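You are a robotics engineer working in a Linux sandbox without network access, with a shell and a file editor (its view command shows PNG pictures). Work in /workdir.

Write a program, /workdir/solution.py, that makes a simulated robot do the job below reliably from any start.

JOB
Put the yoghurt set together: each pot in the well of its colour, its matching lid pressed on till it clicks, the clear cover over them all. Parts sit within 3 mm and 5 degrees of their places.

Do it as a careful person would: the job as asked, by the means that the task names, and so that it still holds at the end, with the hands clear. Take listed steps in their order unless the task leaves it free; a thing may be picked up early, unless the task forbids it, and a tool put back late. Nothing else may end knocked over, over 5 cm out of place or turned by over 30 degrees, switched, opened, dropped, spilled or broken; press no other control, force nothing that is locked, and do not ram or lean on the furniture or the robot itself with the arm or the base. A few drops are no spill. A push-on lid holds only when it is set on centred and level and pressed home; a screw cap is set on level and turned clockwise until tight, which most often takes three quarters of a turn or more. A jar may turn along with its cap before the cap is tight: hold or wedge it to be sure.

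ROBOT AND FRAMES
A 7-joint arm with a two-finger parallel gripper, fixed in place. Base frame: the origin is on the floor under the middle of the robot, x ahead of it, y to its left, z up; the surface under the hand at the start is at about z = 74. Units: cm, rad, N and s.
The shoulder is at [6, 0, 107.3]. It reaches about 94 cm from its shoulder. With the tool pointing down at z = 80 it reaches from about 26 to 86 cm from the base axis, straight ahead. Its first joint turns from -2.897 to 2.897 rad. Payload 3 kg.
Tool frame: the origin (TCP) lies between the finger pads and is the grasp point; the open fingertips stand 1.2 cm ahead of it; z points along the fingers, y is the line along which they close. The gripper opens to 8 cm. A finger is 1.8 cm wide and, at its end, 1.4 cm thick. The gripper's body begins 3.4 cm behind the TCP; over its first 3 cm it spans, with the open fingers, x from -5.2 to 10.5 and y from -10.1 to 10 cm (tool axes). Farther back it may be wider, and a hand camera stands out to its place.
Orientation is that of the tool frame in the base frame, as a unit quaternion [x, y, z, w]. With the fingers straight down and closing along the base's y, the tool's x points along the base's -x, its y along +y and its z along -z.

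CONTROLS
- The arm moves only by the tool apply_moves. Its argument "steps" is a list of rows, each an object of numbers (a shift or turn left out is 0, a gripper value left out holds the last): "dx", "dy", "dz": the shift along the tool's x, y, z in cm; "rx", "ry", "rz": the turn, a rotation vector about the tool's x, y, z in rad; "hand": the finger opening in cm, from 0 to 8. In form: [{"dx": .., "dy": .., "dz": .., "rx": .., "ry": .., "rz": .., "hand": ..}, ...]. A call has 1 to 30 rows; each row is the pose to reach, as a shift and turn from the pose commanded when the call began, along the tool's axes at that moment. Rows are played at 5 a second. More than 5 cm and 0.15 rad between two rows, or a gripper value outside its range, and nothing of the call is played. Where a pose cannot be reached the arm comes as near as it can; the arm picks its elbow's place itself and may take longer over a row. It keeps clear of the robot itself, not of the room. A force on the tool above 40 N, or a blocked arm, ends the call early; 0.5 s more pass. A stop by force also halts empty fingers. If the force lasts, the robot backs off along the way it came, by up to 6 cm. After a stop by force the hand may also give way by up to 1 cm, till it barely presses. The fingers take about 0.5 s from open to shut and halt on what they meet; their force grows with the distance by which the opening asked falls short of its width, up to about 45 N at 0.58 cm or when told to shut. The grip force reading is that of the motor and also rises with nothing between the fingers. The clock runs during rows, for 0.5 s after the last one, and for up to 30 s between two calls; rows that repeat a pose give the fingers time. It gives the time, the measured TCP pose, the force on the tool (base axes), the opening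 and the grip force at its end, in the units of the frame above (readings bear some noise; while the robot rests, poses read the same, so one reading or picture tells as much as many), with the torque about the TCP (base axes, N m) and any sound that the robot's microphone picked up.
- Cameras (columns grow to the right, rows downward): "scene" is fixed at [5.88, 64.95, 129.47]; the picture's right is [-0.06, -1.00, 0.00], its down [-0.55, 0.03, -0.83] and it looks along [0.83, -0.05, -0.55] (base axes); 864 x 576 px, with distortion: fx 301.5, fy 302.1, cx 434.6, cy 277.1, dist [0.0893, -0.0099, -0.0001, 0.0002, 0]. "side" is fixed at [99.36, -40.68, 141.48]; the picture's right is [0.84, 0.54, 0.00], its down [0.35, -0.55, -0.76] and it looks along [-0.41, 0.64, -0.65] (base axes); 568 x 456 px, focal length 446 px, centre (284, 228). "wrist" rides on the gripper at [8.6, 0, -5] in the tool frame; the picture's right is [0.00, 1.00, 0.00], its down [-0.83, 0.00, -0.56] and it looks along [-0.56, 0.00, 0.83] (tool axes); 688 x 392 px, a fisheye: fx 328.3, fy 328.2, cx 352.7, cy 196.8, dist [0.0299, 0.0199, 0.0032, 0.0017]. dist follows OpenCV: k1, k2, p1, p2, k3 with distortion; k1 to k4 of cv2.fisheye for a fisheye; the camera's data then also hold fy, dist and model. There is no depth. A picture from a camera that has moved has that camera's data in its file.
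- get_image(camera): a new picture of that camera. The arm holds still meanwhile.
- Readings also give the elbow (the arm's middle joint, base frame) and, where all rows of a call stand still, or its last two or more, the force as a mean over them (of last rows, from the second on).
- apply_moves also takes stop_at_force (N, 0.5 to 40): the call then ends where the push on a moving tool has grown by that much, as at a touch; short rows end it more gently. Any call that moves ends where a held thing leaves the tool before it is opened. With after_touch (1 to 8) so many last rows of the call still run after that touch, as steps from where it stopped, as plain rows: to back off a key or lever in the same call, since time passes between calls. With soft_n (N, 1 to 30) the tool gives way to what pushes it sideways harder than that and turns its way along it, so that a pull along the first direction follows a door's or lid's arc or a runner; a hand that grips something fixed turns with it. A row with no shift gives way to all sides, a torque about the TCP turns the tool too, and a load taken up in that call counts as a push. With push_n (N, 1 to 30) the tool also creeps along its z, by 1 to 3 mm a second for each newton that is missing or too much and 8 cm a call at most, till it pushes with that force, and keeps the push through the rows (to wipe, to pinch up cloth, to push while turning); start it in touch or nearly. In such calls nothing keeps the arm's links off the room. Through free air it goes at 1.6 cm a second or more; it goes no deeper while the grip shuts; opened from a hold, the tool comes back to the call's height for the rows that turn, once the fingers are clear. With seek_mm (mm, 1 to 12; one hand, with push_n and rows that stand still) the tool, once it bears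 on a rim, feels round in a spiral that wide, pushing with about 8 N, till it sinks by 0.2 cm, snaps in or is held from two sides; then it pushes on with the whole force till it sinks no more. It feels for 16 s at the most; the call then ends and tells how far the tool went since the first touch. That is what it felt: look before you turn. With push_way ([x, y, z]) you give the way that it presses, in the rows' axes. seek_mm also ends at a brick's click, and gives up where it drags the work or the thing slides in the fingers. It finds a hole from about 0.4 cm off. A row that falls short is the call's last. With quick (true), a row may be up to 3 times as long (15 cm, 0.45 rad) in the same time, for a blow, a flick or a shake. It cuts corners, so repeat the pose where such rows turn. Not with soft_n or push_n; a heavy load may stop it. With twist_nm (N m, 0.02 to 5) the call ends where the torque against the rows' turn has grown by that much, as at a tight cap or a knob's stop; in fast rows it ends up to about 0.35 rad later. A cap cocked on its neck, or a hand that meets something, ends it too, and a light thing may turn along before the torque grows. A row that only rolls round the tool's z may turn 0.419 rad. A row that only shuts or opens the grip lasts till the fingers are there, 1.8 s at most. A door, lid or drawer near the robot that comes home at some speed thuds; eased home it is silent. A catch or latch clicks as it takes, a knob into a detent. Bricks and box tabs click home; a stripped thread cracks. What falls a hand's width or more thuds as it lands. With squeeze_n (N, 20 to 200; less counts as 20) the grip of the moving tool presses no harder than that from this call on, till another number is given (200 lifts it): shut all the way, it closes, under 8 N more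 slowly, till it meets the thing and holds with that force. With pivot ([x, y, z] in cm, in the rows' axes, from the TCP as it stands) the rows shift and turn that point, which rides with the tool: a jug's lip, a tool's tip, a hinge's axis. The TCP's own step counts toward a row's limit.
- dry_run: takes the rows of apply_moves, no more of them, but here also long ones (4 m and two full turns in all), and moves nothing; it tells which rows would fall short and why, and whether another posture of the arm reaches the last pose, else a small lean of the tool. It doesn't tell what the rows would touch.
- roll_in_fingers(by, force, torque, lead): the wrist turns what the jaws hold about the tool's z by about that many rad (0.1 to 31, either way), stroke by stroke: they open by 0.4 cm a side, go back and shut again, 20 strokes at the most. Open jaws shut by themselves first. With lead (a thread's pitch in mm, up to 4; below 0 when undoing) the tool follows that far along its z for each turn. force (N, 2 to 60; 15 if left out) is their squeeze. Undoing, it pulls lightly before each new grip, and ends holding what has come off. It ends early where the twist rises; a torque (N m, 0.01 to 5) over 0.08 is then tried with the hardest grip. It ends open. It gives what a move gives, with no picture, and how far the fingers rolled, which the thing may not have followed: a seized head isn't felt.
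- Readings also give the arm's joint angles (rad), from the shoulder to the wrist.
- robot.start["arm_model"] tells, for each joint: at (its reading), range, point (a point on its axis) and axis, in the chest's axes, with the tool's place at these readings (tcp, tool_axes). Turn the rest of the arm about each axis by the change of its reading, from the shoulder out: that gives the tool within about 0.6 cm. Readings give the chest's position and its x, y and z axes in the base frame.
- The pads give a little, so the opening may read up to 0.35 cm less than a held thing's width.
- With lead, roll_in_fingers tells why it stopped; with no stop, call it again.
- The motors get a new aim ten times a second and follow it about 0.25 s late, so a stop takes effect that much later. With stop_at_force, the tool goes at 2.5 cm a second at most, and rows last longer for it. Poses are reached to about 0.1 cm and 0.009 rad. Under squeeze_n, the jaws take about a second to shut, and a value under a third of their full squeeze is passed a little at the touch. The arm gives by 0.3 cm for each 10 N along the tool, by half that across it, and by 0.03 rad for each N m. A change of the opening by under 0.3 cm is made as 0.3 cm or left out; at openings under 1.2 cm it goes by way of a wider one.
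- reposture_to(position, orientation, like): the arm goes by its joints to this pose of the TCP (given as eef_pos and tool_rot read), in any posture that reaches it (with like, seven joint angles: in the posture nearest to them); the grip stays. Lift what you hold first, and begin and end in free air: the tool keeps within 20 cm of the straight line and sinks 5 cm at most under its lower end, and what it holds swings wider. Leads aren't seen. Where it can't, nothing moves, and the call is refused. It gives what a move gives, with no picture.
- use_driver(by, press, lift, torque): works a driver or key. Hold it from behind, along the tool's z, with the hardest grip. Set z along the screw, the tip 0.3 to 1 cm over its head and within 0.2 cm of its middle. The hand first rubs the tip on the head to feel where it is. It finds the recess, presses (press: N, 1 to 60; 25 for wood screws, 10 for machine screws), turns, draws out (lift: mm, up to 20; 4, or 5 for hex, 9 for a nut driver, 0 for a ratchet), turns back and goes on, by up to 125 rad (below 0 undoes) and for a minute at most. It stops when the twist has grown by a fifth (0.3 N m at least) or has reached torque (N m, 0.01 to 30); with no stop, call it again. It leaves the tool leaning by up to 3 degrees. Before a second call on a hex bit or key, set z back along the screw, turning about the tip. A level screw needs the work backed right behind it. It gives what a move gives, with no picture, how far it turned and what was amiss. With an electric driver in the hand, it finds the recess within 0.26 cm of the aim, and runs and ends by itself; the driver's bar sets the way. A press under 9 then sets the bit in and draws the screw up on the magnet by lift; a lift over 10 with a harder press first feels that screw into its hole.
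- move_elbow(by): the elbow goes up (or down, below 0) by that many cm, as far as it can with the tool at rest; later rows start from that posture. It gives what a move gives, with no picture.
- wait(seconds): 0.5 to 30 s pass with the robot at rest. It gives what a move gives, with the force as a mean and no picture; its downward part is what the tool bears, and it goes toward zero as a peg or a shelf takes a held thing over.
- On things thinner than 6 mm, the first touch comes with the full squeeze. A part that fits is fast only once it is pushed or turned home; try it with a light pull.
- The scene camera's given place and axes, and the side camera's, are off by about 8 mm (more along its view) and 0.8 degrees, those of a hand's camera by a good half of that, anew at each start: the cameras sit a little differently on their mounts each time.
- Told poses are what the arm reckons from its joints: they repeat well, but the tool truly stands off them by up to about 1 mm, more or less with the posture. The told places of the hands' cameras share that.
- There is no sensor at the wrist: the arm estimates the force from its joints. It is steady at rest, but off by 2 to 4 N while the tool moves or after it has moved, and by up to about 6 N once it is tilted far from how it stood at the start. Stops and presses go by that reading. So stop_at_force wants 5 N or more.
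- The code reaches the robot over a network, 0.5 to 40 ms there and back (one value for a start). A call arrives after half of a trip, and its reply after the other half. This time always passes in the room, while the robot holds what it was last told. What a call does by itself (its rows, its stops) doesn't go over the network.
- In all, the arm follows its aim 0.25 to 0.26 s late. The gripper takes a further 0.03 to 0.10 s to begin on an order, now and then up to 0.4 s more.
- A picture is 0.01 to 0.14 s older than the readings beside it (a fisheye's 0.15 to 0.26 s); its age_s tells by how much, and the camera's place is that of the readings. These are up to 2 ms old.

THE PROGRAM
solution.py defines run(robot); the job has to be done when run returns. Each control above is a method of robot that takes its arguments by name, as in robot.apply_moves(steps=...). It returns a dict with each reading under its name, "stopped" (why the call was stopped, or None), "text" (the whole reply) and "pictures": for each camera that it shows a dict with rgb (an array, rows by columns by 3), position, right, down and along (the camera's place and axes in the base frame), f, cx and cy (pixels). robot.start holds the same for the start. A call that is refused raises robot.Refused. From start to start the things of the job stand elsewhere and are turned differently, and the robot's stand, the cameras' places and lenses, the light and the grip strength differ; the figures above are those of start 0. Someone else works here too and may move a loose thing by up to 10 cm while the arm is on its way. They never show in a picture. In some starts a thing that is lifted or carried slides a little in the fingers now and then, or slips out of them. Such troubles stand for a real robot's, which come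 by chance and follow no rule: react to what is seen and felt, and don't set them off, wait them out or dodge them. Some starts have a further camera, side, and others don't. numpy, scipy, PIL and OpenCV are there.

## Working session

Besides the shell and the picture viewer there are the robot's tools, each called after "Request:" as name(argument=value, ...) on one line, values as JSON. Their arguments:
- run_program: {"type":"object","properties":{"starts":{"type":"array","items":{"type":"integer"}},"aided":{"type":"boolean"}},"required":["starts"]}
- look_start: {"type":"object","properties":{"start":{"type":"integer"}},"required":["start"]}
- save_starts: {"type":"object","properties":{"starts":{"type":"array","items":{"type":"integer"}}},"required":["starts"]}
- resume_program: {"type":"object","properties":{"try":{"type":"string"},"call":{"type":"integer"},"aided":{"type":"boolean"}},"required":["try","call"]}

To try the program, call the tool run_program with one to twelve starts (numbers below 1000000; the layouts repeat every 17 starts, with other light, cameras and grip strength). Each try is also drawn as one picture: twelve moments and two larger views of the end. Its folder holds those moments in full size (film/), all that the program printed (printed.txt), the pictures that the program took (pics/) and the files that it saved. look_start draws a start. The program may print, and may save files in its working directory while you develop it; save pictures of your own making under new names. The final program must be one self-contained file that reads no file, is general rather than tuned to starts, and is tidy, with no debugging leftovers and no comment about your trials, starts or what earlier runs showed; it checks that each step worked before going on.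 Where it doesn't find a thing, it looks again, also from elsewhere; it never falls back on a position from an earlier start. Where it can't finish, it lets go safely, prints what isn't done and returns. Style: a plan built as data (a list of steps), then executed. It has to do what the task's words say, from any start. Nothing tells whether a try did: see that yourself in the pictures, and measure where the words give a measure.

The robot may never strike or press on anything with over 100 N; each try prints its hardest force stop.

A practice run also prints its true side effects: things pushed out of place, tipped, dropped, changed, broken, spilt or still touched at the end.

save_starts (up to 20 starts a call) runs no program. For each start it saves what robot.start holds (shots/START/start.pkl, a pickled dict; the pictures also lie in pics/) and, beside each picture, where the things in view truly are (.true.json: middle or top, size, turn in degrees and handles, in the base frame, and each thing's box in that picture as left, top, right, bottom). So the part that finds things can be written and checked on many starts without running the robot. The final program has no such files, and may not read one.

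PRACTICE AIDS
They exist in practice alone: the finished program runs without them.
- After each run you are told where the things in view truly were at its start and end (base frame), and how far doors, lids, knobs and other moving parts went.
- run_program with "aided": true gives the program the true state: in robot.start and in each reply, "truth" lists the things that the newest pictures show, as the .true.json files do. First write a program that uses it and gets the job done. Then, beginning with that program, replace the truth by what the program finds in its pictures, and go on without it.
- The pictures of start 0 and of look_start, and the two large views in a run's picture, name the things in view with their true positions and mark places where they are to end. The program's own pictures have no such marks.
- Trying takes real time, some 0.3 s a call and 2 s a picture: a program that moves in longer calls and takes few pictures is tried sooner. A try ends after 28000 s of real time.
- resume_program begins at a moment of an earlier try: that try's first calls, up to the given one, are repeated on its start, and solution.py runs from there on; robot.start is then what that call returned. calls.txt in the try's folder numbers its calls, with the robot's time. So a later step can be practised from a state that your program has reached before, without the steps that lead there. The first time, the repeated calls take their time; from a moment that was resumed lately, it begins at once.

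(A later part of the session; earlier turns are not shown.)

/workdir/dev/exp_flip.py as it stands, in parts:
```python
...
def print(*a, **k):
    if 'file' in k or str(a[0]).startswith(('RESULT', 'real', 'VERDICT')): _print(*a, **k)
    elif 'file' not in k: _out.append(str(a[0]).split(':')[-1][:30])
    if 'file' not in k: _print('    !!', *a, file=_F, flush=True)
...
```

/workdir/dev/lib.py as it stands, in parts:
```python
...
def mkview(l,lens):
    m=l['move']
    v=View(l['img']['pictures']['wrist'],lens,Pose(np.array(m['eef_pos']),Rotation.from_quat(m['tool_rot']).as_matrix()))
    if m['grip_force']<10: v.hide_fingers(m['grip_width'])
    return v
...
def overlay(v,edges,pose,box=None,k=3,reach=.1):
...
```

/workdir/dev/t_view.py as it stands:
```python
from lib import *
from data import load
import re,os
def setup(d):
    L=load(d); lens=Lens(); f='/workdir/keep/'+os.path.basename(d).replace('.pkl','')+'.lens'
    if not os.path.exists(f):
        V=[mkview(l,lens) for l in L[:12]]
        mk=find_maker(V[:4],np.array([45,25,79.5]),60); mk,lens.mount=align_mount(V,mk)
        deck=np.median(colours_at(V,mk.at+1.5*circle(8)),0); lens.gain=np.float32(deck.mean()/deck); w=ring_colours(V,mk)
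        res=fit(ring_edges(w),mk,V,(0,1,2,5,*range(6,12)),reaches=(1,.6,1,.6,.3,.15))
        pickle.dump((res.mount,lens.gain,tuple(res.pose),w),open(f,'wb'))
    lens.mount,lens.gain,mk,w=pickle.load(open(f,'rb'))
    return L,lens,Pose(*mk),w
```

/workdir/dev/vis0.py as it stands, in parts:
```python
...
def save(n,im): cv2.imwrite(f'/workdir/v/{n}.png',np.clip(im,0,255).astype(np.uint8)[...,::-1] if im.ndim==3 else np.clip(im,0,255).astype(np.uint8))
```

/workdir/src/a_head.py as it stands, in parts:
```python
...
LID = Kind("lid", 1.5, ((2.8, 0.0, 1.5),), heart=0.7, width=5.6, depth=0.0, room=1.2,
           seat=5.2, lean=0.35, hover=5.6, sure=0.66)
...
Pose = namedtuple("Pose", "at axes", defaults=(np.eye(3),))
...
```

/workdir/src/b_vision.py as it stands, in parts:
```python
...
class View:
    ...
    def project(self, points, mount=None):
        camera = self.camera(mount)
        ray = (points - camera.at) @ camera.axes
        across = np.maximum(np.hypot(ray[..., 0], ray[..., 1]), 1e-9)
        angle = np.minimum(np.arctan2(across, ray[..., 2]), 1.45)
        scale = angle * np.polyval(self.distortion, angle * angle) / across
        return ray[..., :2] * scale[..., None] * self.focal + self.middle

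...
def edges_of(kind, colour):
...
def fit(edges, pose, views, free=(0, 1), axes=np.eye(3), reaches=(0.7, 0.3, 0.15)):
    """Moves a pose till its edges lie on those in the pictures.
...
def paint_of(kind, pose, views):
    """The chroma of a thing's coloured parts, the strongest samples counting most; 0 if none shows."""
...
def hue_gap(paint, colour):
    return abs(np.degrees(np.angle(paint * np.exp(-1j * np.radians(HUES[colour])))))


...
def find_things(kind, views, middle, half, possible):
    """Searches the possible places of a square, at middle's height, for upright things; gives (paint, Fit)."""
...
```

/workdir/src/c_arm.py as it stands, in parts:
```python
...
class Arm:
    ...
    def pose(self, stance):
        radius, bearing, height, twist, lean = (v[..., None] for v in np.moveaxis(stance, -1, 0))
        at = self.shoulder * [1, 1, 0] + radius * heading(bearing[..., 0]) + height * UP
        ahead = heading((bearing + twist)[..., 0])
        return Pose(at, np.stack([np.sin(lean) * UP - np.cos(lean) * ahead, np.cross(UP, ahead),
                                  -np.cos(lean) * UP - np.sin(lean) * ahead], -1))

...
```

View /workdir/v/a.png

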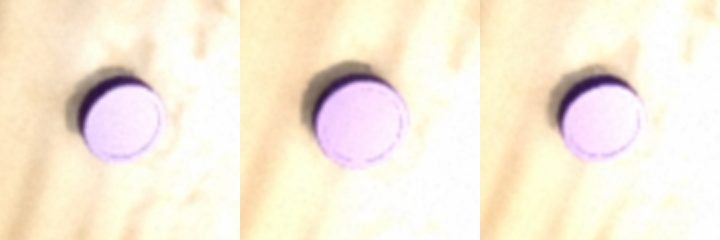

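```bash
cd /workdir/dev; cat > t.py <<'E'
from t_scan import *
L,lens,mk,w=setup('017_start71'); i=61; V=[mkview(l,lens) for l in L[i-2:i+1]]; E=edges_of(LID,'purple'); p=Pose(np.array([37.2,28.7,75.5]))
print(paint_of(LID,p,V),hue_gap(paint_of(LID,p,V),'purple'))
for pa,r in find_things(LID,V,p.at,8,lambda p:1): print(abs(pa),r.share,r.pose.at)
r=fit(E,p,V); print(r.share,r.pose.at); row=[]
for v in V:
    m=v.project(p.at).round().astype(int); h=35; row.append(overlay(v,E,r.pose,(m[1]-h,m[1]+h,m[0]-h,m[0]+h),k=5,reach=.15))
save('a',np.hstack(row))
E
python3 t.py
```

```text
(0.06645423776620024-0.3938044247242067j) 4.578386293433035
0.8148148148148148 [37.166 28.71  75.5  ]
```

View /workdir/v/a.png

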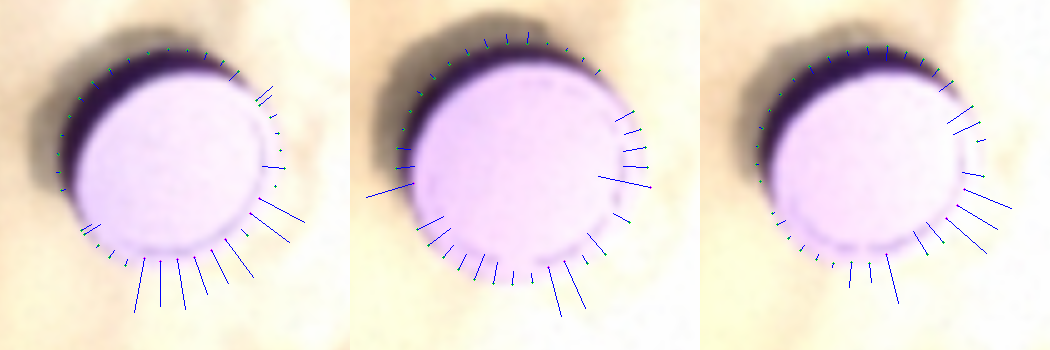

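Request:
save_starts(starts=[1000,1001,1002,1003,1004,1005,1006,1007,1008,1009,1010,1011,1012,1013,1014,1015,1016,1017,1018,1019])

```text
shots/1000: start.pkl, pics/000_scene.true.json, pics/000_wrist.true.json, pics/000_side.true.json
shots/1001: start.pkl, pics/000_scene.true.json, pics/000_wrist.true.json, pics/000_side.true.json
shots/1002: start.pkl, pics/000_scene.true.json, pics/000_wrist.true.json, pics/000_side.true.json
shots/1003: start.pkl, pics/000_scene.true.json, pics/000_wrist.true.json, pics/000_side.true.json
shots/1004: start.pkl, pics/000_scene.true.json, pics/000_wrist.true.json, pics/000_side.true.json
shots/1005: start.pkl, pics/000_scene.true.json, pics/000_wrist.true.json, pics/000_side.true.json
shots/1006: start.pkl, pics/000_scene.true.json, pics/000_wrist.true.json, pics/000_side.true.json
shots/1007: start.pkl, pics/000_scene.true.json, pics/000_wrist.true.json, pics/000_side.true.json
shots/1008: start.pkl, pics/000_scene.true.json, pics/000_wrist.true.json, pics/000_side.true.json
shots/1009: start.pkl, pics/000_scene.true.json, pics/000_wrist.true.json, pics/000_side.true.json
shots/1010: start.pkl, pics/000_scene.true.json, pics/000_wrist.true.json, pics/000_side.true.json
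shots/1011: start.pkl, pics/000_scene.true.json, pics/000_wrist.true.json, pics/000_side.true.json
shots/1012: start.pkl, pics/000_scene.true.json, pics/000_wrist.true.json, pics/000_side.true.json
shots/1013: start.pkl, pics/000_scene.true.json, pics/000_wrist.true.json, pics/000_side.true.json
shots/1014: start.pkl, pics/000_scene.true.json, pics/000_wrist.true.json, pics/000_side.true.json
shots/1015: start.pkl, pics/000_scene.true.json, pics/000_wrist.true.json, pics/000_side.true.json
shots/1016: start.pkl, pics/000_scene.true.json, pics/000_wrist.true.json, pics/000_side.true.json
shots/1017: start.pkl, pics/000_scene.true.json, pics/000_wrist.true.json, pics/000_side.true.json
shots/1018: start.pkl, pics/000_scene.true.json, pics/000_wrist.true.json, pics/000_side.true.json
shots/1019: start.pkl, pics/000_scene.true.json, pics/000_wrist.true.json, pics/000_side.true.json
```

```bash
cd /workdir && wc -l src/* && cat dev/build.sh && cat src/a_head.py src/b_vision.py
```

```text
  149 src/a_head.py
  396 src/b_vision.py
  145 src/c_arm.py
  351 src/d_plan.py
  459 src/e_job.py
 1500 total
#!/bin/bash
# dev build: sources + hook ; "final": sources without note() lines
cd /workdir
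if [ "$1" = final ]; then cat src/*.py | grep -v '^\s*note(' > solution.py; else cat src/*.py dev/hook.py > solution.py; fi
python3 -m py_compile solution.py && wc -l solution.py
"""Puts the yoghurt set together: pots into their wells, lids onto the pots, the cover over all.

Everything is found with the wrist camera, which is first calibrated on the maker's coloured rings.
Units are cm, rad and N. A thing's place is the middle of its top (for the cover: of its knob's top).
"""
import copy
import itertools
from collections import Counter, namedtuple
from dataclasses import dataclass, field

import cv2
import numpy as np
from scipy import ndimage
from scipy.optimize import least_squares, linear_sum_assignment
from scipy.spatial import ConvexHull
from scipy.spatial.transform import Rotation

UP = np.array([0.0, 0.0, 1.0])

# ---------------------------------------------------------------- the set

COLOURS = ("red", "orange", "yellow", "green", "blue", "purple")
HUES = dict(red=3, orange=25, yellow=49, green=118, teal=180, blue=220, purple=275)  # degrees

TABLE_GUESS = 74.0
MAKER_RADIUS, MAKER_HEIGHT = 11.8, 5.5
WELL_CIRCLE, RING_RADII = 7.2, (2.8, 3.25)
LEAFLET_WIDTH, LEAFLET_DEPTH, LEAFLET_HEIGHT, LEAFLET_LEAN = 42.0, 19.3, 26.5, 0.47


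@dataclass(frozen=True, eq=False)
class Kind:
    """The measures of a kind of thing. Depths are taken down from its top."""
    name: str
    height: float
    solids: tuple  # upright cylinders: radius, upper depth, lower depth
    heart: float  # the depth of the middle of its coloured part
    width: float  # between the fingers
    depth: float  # of the TCP
    room: float  # the greatest depth for the fingertips
    seat: float  # how far its top stands over the maker's deck in the end
    lean: float  # the most that the hand may lean as it seats it
    hover: float  # its height over the seat while it is lined up
    sure: float  # the share of its outline that a picture has to show


POT = Kind("pot", 7.0, ((2.5, 0.0, 7.0),), heart=4.1, width=5.0, depth=1.0, room=4.5,
           seat=4.8, lean=0.35, hover=8.8, sure=0.55)
LID = Kind("lid", 1.5, ((2.8, 0.0, 1.5),), heart=0.7, width=5.6, depth=0.0, room=1.2,
           seat=5.2, lean=0.35, hover=5.6, sure=0.66)
COVER = Kind("cover", 9.8, ((1.8, 0.0, 2.3), (11.4, 2.3, 9.8)), heart=0.8, width=3.6, depth=0.5, room=2.0,
             seat=8.8, lean=0.85, hover=8.0, sure=0.42)

Pose = namedtuple("Pose", "at axes", defaults=(np.eye(3),))


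def turned(vector):
    return Rotation.from_rotvec(vector).as_matrix()


def heading(angle):
    angle = np.asarray(angle, float)
    return np.stack([np.cos(angle), np.sin(angle), np.zeros_like(angle)], -1)


def circle(count):
    return heading(np.arange(count) * 2 * np.pi / count)


def apart(a, b):
    """The level distance between points."""
    return np.linalg.norm((np.asarray(a) - b)[..., :2], axis=-1)


def unit(vector):
    return vector / np.maximum(np.linalg.norm(vector, axis=-1, keepdims=True), 1e-9)


def angle_about(axis, start, end):
    return np.arctan2((np.cross(start, end) * axis).sum(-1), (start * end).sum(-1))


def near_angle(angle, about):
    """The angle, give or take whole turns, that is nearest to another."""
    return about + (angle - about + np.pi) % (2 * np.pi) - np.pi


def carried(frame, pose):
    """A pose that is given in a frame, in the room."""
    return Pose(frame.at + frame.axes @ pose.at, frame.axes @ pose.axes)


def seen_from(frame, pose):
    """A pose that is given in the room, in a frame."""
    return Pose((pose.at - frame.at) @ frame.axes, frame.axes.T @ pose.axes)


def tilted(tilt, way):
    """The axes of a thing whose top is tipped by an angle toward a heading."""
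    return turned(tilt * heading(way + np.pi / 2))


def all_tilted(tilts, ways):
    """Axes with each of these tilts toward headings all round; so many for a thing that lies flat."""
    return np.concatenate([tilted(tilt, np.linspace(0, 2 * np.pi, int(ways * np.sin(tilt)) + 1, endpoint=False))
                           for tilt in tilts])


def tilt_of(pose):
    return np.arccos(np.clip(pose.axes[2, 2], -1, 1))


def is_level(pose):
    """Whether a thing stands about upright or about upside down."""
    return np.sin(tilt_of(pose)) < 0.2


def well_offset(index):
    return WELL_CIRCLE * heading(index * np.pi / 3)


def hull_points(kind, pose, solids=None):
    """Points round the upper and lower edges of a thing's solids, or of so many of them."""
    rings = [radius * circle(24) - depth * UP for radius, *depths in kind.solids[:solids] for depth in depths]
    return pose.at + np.concatenate(rings) @ pose.axes.T


def with_tilt(kind, pose, tilt):
    """A thing's pose after it has been tipped about its middle till it has this tilt."""
    axes = tilted(tilt, np.arctan2(pose.axes[1, 2], pose.axes[0, 2]))
    return Pose(pose.at + kind.height / 2 * (axes - pose.axes)[:, 2], axes)


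def finger_boxes(opening):
    """The fingers as boxes (x, y and z ranges) in the tool frame."""
    half = opening / 2
    return [box for side in (1, -1) for box in (
        ((-1.0, 1.0), (side * half, side * (half + 1.45)), (-0.9, 1.2)),
        ((-1.1, 1.1), (side * (half + 0.3), side * (half + 2.6)), (-3.4, -0.9)))]


def box_points(box, spacing=np.inf):
    """Points on the faces of a box; its corners alone if no spacing is given."""
    lines = [np.linspace(a, b, 2 + int(abs(b - a) / spacing)) for a, b in box]
    grid = np.stack(np.meshgrid(*lines, indexing="ij"), -1)
    shell = np.ones(grid.shape[:3], bool)
    shell[1:-1, 1:-1, 1:-1] = False
    return grid[shell]


# ---------------------------------------------------------------- pictures

@dataclass
class Lens:
    """What is learnt about the wrist camera: its shift and turn on the mount, and its colour cast."""
    mount: np.ndarray = field(default_factory=lambda: np.zeros(6))
    gain: np.ndarray = field(default_factory=lambda: np.ones(3, np.float32))


class View:
    """A fisheye picture from the wrist, with the tool's pose and a mask of what is hidden."""

    def __init__(self, picture, lens, tool):
        self.lens, self.tool = lens, tool
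        self.rgb = cv2.GaussianBlur(np.asarray(picture["rgb"], np.float32), (0, 0), 0.6)
        axes = np.array([picture["right"], picture["down"], picture["along"]]).T
        self.told = Pose(np.array(picture["position"], float), Rotation.from_matrix(axes).as_matrix())
        self.focal = np.array([picture["f"], picture.get("fy", picture["f"])])
        self.middle = np.array([picture["cx"], picture["cy"]])
        self.distortion = np.r_[1.0, picture["dist"][:4]][::-1]
        self.clear = np.zeros(self.rgb.shape[:2], np.uint8)
        self.clear[2:-2, 2:-2] = 1

    def copy(self):
        view = copy.copy(self)
        view.clear = self.clear.copy()
        return view

    def camera(self, mount=None):
        mount = self.lens.mount if mount is None else mount
        return Pose(self.told.at + self.told.axes @ mount[:3], self.told.axes @ turned(mount[3:]))

    def project(self, points, mount=None):
        camera = self.camera(mount)
        ray = (points - camera.at) @ camera.axes
        across = np.maximum(np.hypot(ray[..., 0], ray[..., 1]), 1e-9)
        angle = np.minimum(np.arctan2(across, ray[..., 2]), 1.45)
        scale = angle * np.polyval(self.distortion, angle * angle) / across
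        return ray[..., :2] * scale[..., None] * self.focal + self.middle

    def hide(self, points):
        """Masks the convex body that these points span."""
        outline = cv2.convexHull(np.clip(self.project(points), -3000, 3000).round().astype(np.int32))
        cv2.fillConvexPoly(self.clear, outline, 0)
        cv2.polylines(self.clear, [outline], True, 0, 3)

    def hide_fingers(self, opening):
        for box in finger_boxes(opening):
            self.hide(self.tool.at + box_points(box) @ self.tool.axes.T)

    def shows(self, points):
        """The share of these points that can be seen."""
        return self.read(self.project(points)[None])[1].mean()

    def read(self, pixels):
        """The colours at an array (rows, columns, 2) of pixels, and which of them can be seen."""
        pixels = np.clip(pixels, -10, 3000).astype(np.float32)
        rgb = cv2.remap(self.rgb, pixels, None, cv2.INTER_LINEAR) * self.lens.gain
        return rgb, cv2.remap(self.clear, pixels, None, cv2.INTER_NEAREST) > 0


def clearest(views, points):
    """The three views that show these points the most fully and closely."""
    return sorted(views, key=lambda view: -view.shows(points) / np.linalg.norm(view.camera().at - points.mean(0)))[:3]


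def colours_at(views, points):
    """The colours that the views show at these points, as one list."""
    readings = [view.read(view.project(points)[None]) for view in views]
    return np.concatenate([rgb[seen] for rgb, seen in readings])


def chroma(rgb):
    """Hue and saturation as a complex number."""
    red, green, blue = np.moveaxis(rgb, -1, 0)
    peak = np.maximum(np.maximum(red, green), blue) + 12
    return (red - (green + blue) / 2 + 0.866j * (green - blue)) / peak


def shade(rgb, channel):
    """How white, how strongly coloured, or how like a named colour something is; about 0 to 1."""
    if channel == "white":
        return np.log(np.minimum(np.minimum(rgb[..., 0], rgb[..., 1]), rgb[..., 2]) + 25) / 2
    if channel == "coloured":
        return np.abs(chroma(rgb))
    along = chroma(rgb) * np.complex64(np.exp(-1j * np.radians(HUES[channel])))
    return along.real - np.abs(along.imag)


# ---------------------------------------------------------------- fitting outlines

# A circle on a thing; with a length, the two outlines of the wall that goes down from it.
# side: it shows where the wall at it faces the camera (1), faces away (-1), or all round (0).
# The channel falls (sign 1) or rises (sign -1) across it, outward or down the wall, or does either (sign 0).
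# eyes: the heights, over the thing's top, from which it shows.
Edge = namedtuple("Edge", "channel middle radius sign side eyes length", defaults=((-np.inf, np.inf), 0.0))
Trace = namedtuple("Trace", "view points pixels normals tried")
Fit = namedtuple("Fit", "pose share count mount")  # share and count: of outline points that are met


def edges_of(kind, colour):
    above, below = (lambda z: (z, np.inf)), (lambda z: (-np.inf, z))
    if kind is POT:  # the mouth, the rim, the collar's lower edge, the wall and the foot
        return [Edge("white", 0 * UP, 2.14, -1, 0, above(1.5)), Edge("white", -0.1 * UP, 2.44, 0, -1, above(1.5)),
                Edge("white", 0 * UP, 2.45, -1, 1, below(1.5)), Edge("coloured", -1.22 * UP, 2.47, -1, 1),
                Edge("white", -0.3 * UP, 2.49, 0, 0, length=6.4), Edge(colour, -6.73 * UP, 2.49, 1, 1, above(1.5)),
                Edge(colour, -6.92 * UP, 2.45, 1, 1, (-8, 1.5)), Edge(colour, -6.9 * UP, 2.4, 1, -1, below(-8))]
    if kind is LID:  # the top, the wall, the lower edge and the hollow
        return [Edge(colour, -0.07 * UP, 2.76, 1, -1, above(0)), Edge(colour, -0.07 * UP, 2.78, -1, 1, below(0)),
                Edge(colour, -0.2 * UP, 2.8, 1, 0, length=1.3), Edge(colour, -1.5 * UP, 2.8, 1, 1, above(-1.5)),
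                Edge(colour, -1.5 * UP, 2.8, 1, -1, (-11, -1.5)), Edge("white", -1.5 * UP, 2.5, -1, 0, below(-11))]
    return [Edge("teal", -0.12 * UP, 1.78, 1, 0),  # the knob's head, the shoulder and the band at the foot
            Edge("coloured", -2.8 * UP, 10.88, -1, -1),
            Edge("teal", -9.2 * UP, 10.94, -1, -1), Edge("teal", -9.25 * UP, 11.4, 1, -1)]


def ring_edges(channels):
    return [Edge(channel, well_offset(index), radius, sign, 0)
            for index, channel in enumerate(channels) for radius, sign in zip(RING_RADII, (-1, 1))]


def edge_points(edge, eye, scale):
    """Points of an edge that an eye sees, with the ways along and outward; all in the thing's frame."""
    shown, eye = edge.eyes[0] < eye[2] <= edge.eyes[1], eye - edge.middle
    if edge.length:
        off = np.hypot(*eye[:2])
        depths = np.linspace(0, edge.length, int(edge.length * scale / 4 * max(1 - edge.radius / off, 0)
                                                 * off / np.linalg.norm(eye)))
        sides = np.arctan2(eye[1], eye[0]) + np.arccos(min(edge.radius / off, 1)) * np.array([-1, 1])
        outward = np.repeat(heading(sides), len(depths), 0)
        return edge.middle + edge.radius * outward - np.tile(depths, 2)[:, None] * UP, UP + 0 * outward, outward
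    outward = circle(int(np.clip(1.6 * edge.radius * scale, 32, 160)))
    outward = outward[shown & (edge.side * (outward @ eye - edge.radius) >= 0)]
    return edge.middle + edge.radius * outward, np.cross(UP, outward), 0 * outward - UP if edge.side > 0 else outward


def trace(view, edge, pose, reach, mount):
    """Looks for the edge in the picture, within reach of where the pose puts it."""
    eye = (view.camera(mount).at - pose.at) @ pose.axes
    scale = view.focal[0] / np.linalg.norm(eye - edge.middle)  # pixels per cm
    points, along, outward = edge_points(edge, eye, scale)
    if not len(points):
        return Trace(view, points, np.zeros((0, 2)), np.zeros((0, 2)), 0)
    pixels, ahead, outside = view.project(
        pose.at + np.array([points, points + 0.02 * along, points + 0.02 * outward]) @ pose.axes.T, mount)
    normals = (ahead - pixels)[:, ::-1] * [1, -1]
    normals *= np.sign(((outside - pixels) * normals).sum(1, keepdims=True))
    normals /= np.maximum(np.linalg.norm(normals, axis=1, keepdims=True), 1e-9)
    span = max(2.0, reach * scale)
    offsets = 0.5 * np.arange(-int(2 * span) - 4, int(2 * span) + 5)
    rgb, seen = view.read(pixels[:, None] + normals[:, None] * offsets[:, None])
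    seen = seen[:, :-8] & seen[:, 8:]
    level = shade(rgb, edge.channel)
    fall = edge.sign * (level[:, :-8] - level[:, 8:]) if edge.sign else 0.1
    slope = np.linalg.norm(ndimage.gaussian_filter1d(rgb, 1.5, axis=1, order=1), axis=2)
    before, peak, after = slope[:, 3:-5], slope[:, 4:-4], slope[:, 5:-3]
    merit = np.sqrt(peak) * (fall + 0.01) * np.exp(-0.5 * (offsets[4:-4] / span) ** 2)
    merit *= seen & (peak > before) & (peak >= after) & (peak > 1.3)
    best = np.arange(len(merit)), np.argmax(merit, axis=1)
    shift = 0.25 * (after - before) / np.maximum(2 * peak - before - after, 1e-6)
    pixels = pixels + normals * (offsets[4:-4] + shift)[best][:, None]
    tried = seen[:, seen.shape[1] // 2]
    found = tried & (merit[best] > 0)
    return Trace(view, points[found], pixels[found], normals[found], tried.sum())


def fit(edges, pose, views, free=(0, 1), axes=np.eye(3), reaches=(0.7, 0.3, 0.15)):
    """Moves a pose till its edges lie on those in the pictures.

    free lists what may change: 0 to 2 shift along the axes, 3 to 5 turn about them, 6 to 11 the mount.
    """
    mount, free = views[0].lens.mount, list(free)

    def moved(values):
        change = np.zeros(12)
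        change[free] = values
        return (Pose(pose.at + axes @ change[:3], turned(axes @ change[3:6]) @ pose.axes),
                mount + change[6:])

    def misses(values):
        now, now_mount = moved(values)
        return np.concatenate([
            ((t.view.project(now.at + t.points @ now.axes.T, now_mount) - t.pixels) * t.normals).sum(1)
            for t in traces])

    for reach in reaches:
        traces = []
        for view in views:
            _, points, pixels, normals, tried = zip(*(trace(view, e, pose, reach, mount) for e in edges))
            traces.append(Trace(view, *map(np.concatenate, (points, pixels, normals)), sum(tried)))
        tried = sum(t.tried for t in traces)
        traces = [t for t in traces if len(t.points)]
        if sum(len(t.points) for t in traces) < 10:
            return Fit(pose, 0.0, 0, mount)
        result = least_squares(misses, np.zeros(len(free)), loss="cauchy", f_scale=0.3 + 2 * reach,
                               x_scale="jac", max_nfev=25, xtol=1e-4, ftol=1e-4)
        pose, mount = moved(result.x)
    count = int((np.abs(result.fun) < 1.2).sum())
    return Fit(pose, count / tried, count, mount)


def fit_near(kind, colour, pose, views):
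    """Fits a thing that has been shifted or turned a little from a pose, keeping its height and tilt."""
    best, free = Fit(pose, 0.0, 0, None), (0, 1) if is_level(pose) else (0, 1, 5)
    for _ in range(2):
        for start in [Pose(best.pose.at + offset, best.pose.axes) for offset in (0 * UP, *circle(6))]:
            best = max(best, fit(edges_of(kind, colour), start, views, free), key=lambda result: result.share)
            if best.share > kind.sure + 0.12:
                return best
    return best


# ---------------------------------------------------------------- searching

class Plan:
    """Maps, as seen from above, of a square piece of a level plane."""

    def __init__(self, middle, half, cell=0.3):
        self.cell = cell
        steps = np.arange(-half, half, cell)
        self.points = np.stack(np.meshgrid(middle[0] + steps, middle[1] + steps, middle[2], indexing="ij"),
                               -1)[:, :, 0]

    def photo(self, view):
        """The picture laid onto the plane, and where it shows the plane steeply enough."""
        rgb, seen = view.read(view.project(self.points))
        camera = view.camera().at
        return rgb, seen & (apart(self.points, camera) < 1.7 * (camera[2] - self.points[..., 2]))

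    def shifted(self, image, offset):
        """At each cell, the value that lies this far from it."""
        move = np.float32([[1, 0, -offset[1] / self.cell], [0, 1, -offset[0] / self.cell]])
        return cv2.warpAffine(np.float32(image), move, image.shape[1::-1], borderMode=cv2.BORDER_REPLICATE)

    def contrast(self, image, seen, radius, other):
        """How far a circle outshines a second one (in colour: differs from it), in its weaker directions."""
        image = np.where(seen[..., None], np.atleast_3d(image), np.nan)
        gaps = np.array([self.shifted(image, radius * way) - self.shifted(image, other * way) for way in circle(12)])
        gaps = np.linalg.norm(gaps, axis=-1) if gaps.ndim == 4 else gaps
        return np.sort(np.fmax(gaps, 0), axis=0)[:8].mean(0)

    def peaks(self, maps, count):
        """The best cells, going by the two best maps at each."""
        score = ndimage.gaussian_filter(np.sort(maps, axis=0)[-2:].mean(0), 1.0)
        tops = (score == ndimage.maximum_filter(score, int(4 / self.cell))) & (score > 0.01)
        return [tuple(cell) for cell in np.argwhere(tops)[np.argsort(-score[tops])[:count]]]


def find_maker(views, middle, half):
    """The maker's pose, roughly: the best six coloured rings on a hexagon in any one picture."""
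    plan, best, pose = Plan(middle, half), 0.03, None
    for view in views:
        rgb, seen = plan.photo(view)
        image = np.where(seen, shade(rgb, "coloured"), 0)
        rings = sum(np.clip(plan.shifted(image, np.mean(RING_RADII) * way) - plan.shifted(image, 3.8 * way),
                            -0.1, 0.3) for way in circle(16)) / 16
        for angle in np.radians(np.arange(0, 60, 3)):
            wells = [plan.shifted(rings, WELL_CIRCLE * heading(angle + i * np.pi / 3)) for i in range(6)]
            score = (np.mean(wells, 0) + np.min(wells, 0)) / 2
            if score.max() > best:
                best, pose = score.max(), Pose(plan.points[score == score.max()][0], turned(angle * UP))
    return pose


def align_mount(views, maker):
    """The maker's pose and the camera's mount, roughly, that bring its places in all the views together."""
    def misses(values):
        wells = maker.at + values[:3] + well_offset(np.arange(6)) @ (turned(values[3] * UP) @ maker.axes).T
        gaps = [view.project(wells, values[4:]) - pixels for view, pixels in sightings]
        return np.r_[np.ravel(gaps), values[4:] / [1, 1, 1, 0.015, 0.015, 0.015]]

    sightings = []
    for view in views:
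        pose = find_maker([view], maker.at, 15)
        if pose is not None and apart(pose.at, maker.at) < 4:
            turn = near_angle(6 * angle_about(UP, maker.axes[:, 0], pose.axes[:, 0]), 0) / 6
            sightings.append((view, view.project(pose.at + well_offset(np.arange(6)) @ (turned(turn * UP) @ maker.axes).T)))
    values = least_squares(misses, np.r_[np.zeros(4), views[0].lens.mount], loss="cauchy", f_scale=3, x_scale="jac").x
    return Pose(maker.at + values[:3], turned(values[3] * UP) @ maker.axes), values[4:]


def ring_colours(views, maker):
    """The colours of the six rings in their order, each colour being used once."""
    likeness = []
    for index in range(6):
        ring = well_offset(index) + np.mean(RING_RADII) * circle(36)
        rgb = colours_at(views, maker.at + ring @ maker.axes.T)
        likeness.append([np.maximum(shade(rgb, colour), 0).sum() for colour in COLOURS])
    return [COLOURS[i] for i in linear_sum_assignment(np.array(likeness), maximize=True)[1]]


def paint_of(kind, pose, views):
    """The chroma of a thing's coloured parts, the strongest samples counting most; 0 if none shows."""
    samples = [np.zeros((0, 3))]
    for view in views:
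        eye = (view.camera().at - pose.at) @ pose.axes
        points = [] if kind is POT else [1.2 * circle(6)]
        if np.hypot(*eye[:2]) > 0.3 * eye[2] and kind is not COVER:
            wall = kind.width / 2 * heading(np.arctan2(eye[1], eye[0]) + np.linspace(-0.7, 0.7, 5))
            points += [wall - depth * UP for depth in ((2.2, 3.0, 3.8) if kind is POT else (0.7,))]
        if points:
            samples.append(colours_at([view], pose.at + np.concatenate(points) @ pose.axes.T))
    paints = chroma(np.concatenate(samples))
    return (paints * np.abs(paints) ** 2).sum() / ((np.abs(paints) ** 2).sum() + 1e-6)


def hue_gap(paint, colour):
    return abs(np.degrees(np.angle(paint * np.exp(-1j * np.radians(HUES[colour])))))


def passes_for(paint, colour, rivals=COLOURS):
    return hue_gap(paint, colour) < min([34, *(hue_gap(paint, rival) for rival in rivals)]) + 6


def settled(kind, colour, pose, views, table):
    """The likeliest of the poses with about the same outline as this one.

    A pose of rest needn't fit as well as a leaning one, nor a lid's hollow as well as its plain top.
    """
    edges, options = edges_of(kind, colour), []
    rests = [(quarter * np.pi / 2, 0.08) for quarter in (0, 1, 2, -1)]
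    for tilt, favour in ((tilt_of(pose), 0), (tilt_of(pose) - np.pi, 0), *rests):
        start = with_tilt(kind, pose, tilt)
        free = (0, 1) if is_level(start) else (0, 1, 5)
        trial = fit(edges, start, views, (*free, 2))
        drop = hull_points(kind, trial.pose)[:, 2].min() - table
        if favour and abs(drop) < 0.9:
            trial, favour = fit(edges, Pose(trial.pose.at - drop * UP, trial.pose.axes), views, free), 2 * favour
        options.append((trial.share + favour + 0.12 * (kind is LID and np.cos(tilt) < -0.3), trial.pose))
    note("options", np.array([option[0] for option in options]))
    return max(options, key=lambda option: option[0])[1]


def find_things(kind, views, middle, half, possible):
    """Searches the possible places of a square, at middle's height, for upright things; gives (paint, Fit)."""
    plan, maps = Plan(middle, half), []
    for rgb, seen in map(plan.photo, views):
        if kind is POT:
            maps.append(plan.contrast(shade(rgb, "white"), seen, 2.3, 1.6))
        elif kind is LID:
            maps.append(plan.contrast(np.log(rgb + 25), seen, 2.2, 3.3) * np.minimum(shade(rgb, "coloured"), 0.4))
        else:
            maps.append(plan.contrast(np.maximum(shade(rgb, "teal"), 0), seen, 1.1, 3.2))
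    found = []
    for cell in plan.peaks(np.array(maps) * possible(plan.points), 3 if kind is COVER else 16):
        pose = Pose(plan.points[cell])
        paint = paint_of(kind, pose, views)
        colour = min(("teal",) if kind is COVER else COLOURS, key=lambda name: hue_gap(paint, name))
        if abs(paint) > 0.15 and hue_gap(paint, colour) < 36:
            best = [views[i] for i in np.argsort([-score[cell] for score in maps])[:2]]
            found.append((paint, fit_near(kind, colour, pose, best)))
    return found


def find_blobs(colour, size, views, middle, half, possible):
    """The possible points over a square of the table at which several views show a patch of a colour."""
    def blur(image, width):
        return cv2.GaussianBlur(image, (0, 0), width / plans[0].cell)

    plans, scores = [Plan(middle + height * UP, half, 0.5) for height in np.arange(0.8, 21, 1.2)], []
    for plan in plans:
        likes = [np.where(seen, shade(rgb, colour).clip(0, 0.7), np.nan) for rgb, seen in map(plan.photo, views)]
        likes = np.nan_to_num([like - np.median(np.nan_to_num(like)) for like in likes]).astype(np.float32)
        third, second, _ = np.sort([blur(like, size / 3) - blur(like, size) / 2 for like in likes], 0)[-3:].clip(0)
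        scores.append((second + third) * possible(plan.points) / (1 + (apart(plan.points, middle) / half) ** 2))
    scores = np.array(scores)
    tops = (scores == ndimage.maximum_filter(scores, (7, 9, 9))) & (scores > 0.03)
    return np.array([plan.points for plan in plans])[tops][np.argsort(-scores[tops])[:6]]


def map_table(views, middle):
    """A plan round the maker's foot, and how much like the table next to the maker each cell has looked."""
    plan = Plan(middle, 70, 0.4)
    paints = chroma(colours_at(views, middle + np.concatenate([radius * circle(40) for radius in (15, 18)])))
    wood = np.median(paints.real) + 1j * np.median(paints.imag)
    likes = [np.where(seen, chroma(rgb) / wood, 0) for rgb, seen in map(plan.photo, views)]
    return plan, np.float32(np.clip(np.max([like.real - 2 * np.abs(like.imag) for like in likes], 0) / 0.6, 0, 1))


def find_leaflet(plan, table, bearing):
    """The middle of the leaflet's lower edge, x pointing back from it: the notch that it makes in the table."""
    best, pose = 1.15, None
    steps = plan.cell * np.arange(-int(25 / plan.cell), int(25 / plan.cell) + 1)
    x, y = np.meshgrid(steps, steps, indexing="ij")
    for angle in bearing + np.radians(np.arange(-60, 61, 1.5)):
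        back = x * np.cos(angle) + y * np.sin(angle)
        beside = np.abs(y * np.cos(angle) - x * np.sin(angle)) - LEAFLET_WIDTH / 2
        front, flanks = (beside < 0) & (np.abs(back) < 2), (np.abs(beside) < 2) & (back > 0) & (back < 5)
        strips = ((front & (back < 0), 1), (front & (back > 0), -1),
                  (flanks & (beside > 0), 1), (flanks & (beside < 0), -1))
        score = cv2.filter2D(table, -1, np.float32(sum(sign * strip / strip.sum() for strip, sign in strips)))
        if score.max() > best:
            best, pose = score.max(), Pose(plan.points[score == score.max()][0], turned(angle * UP))
    return pose
```

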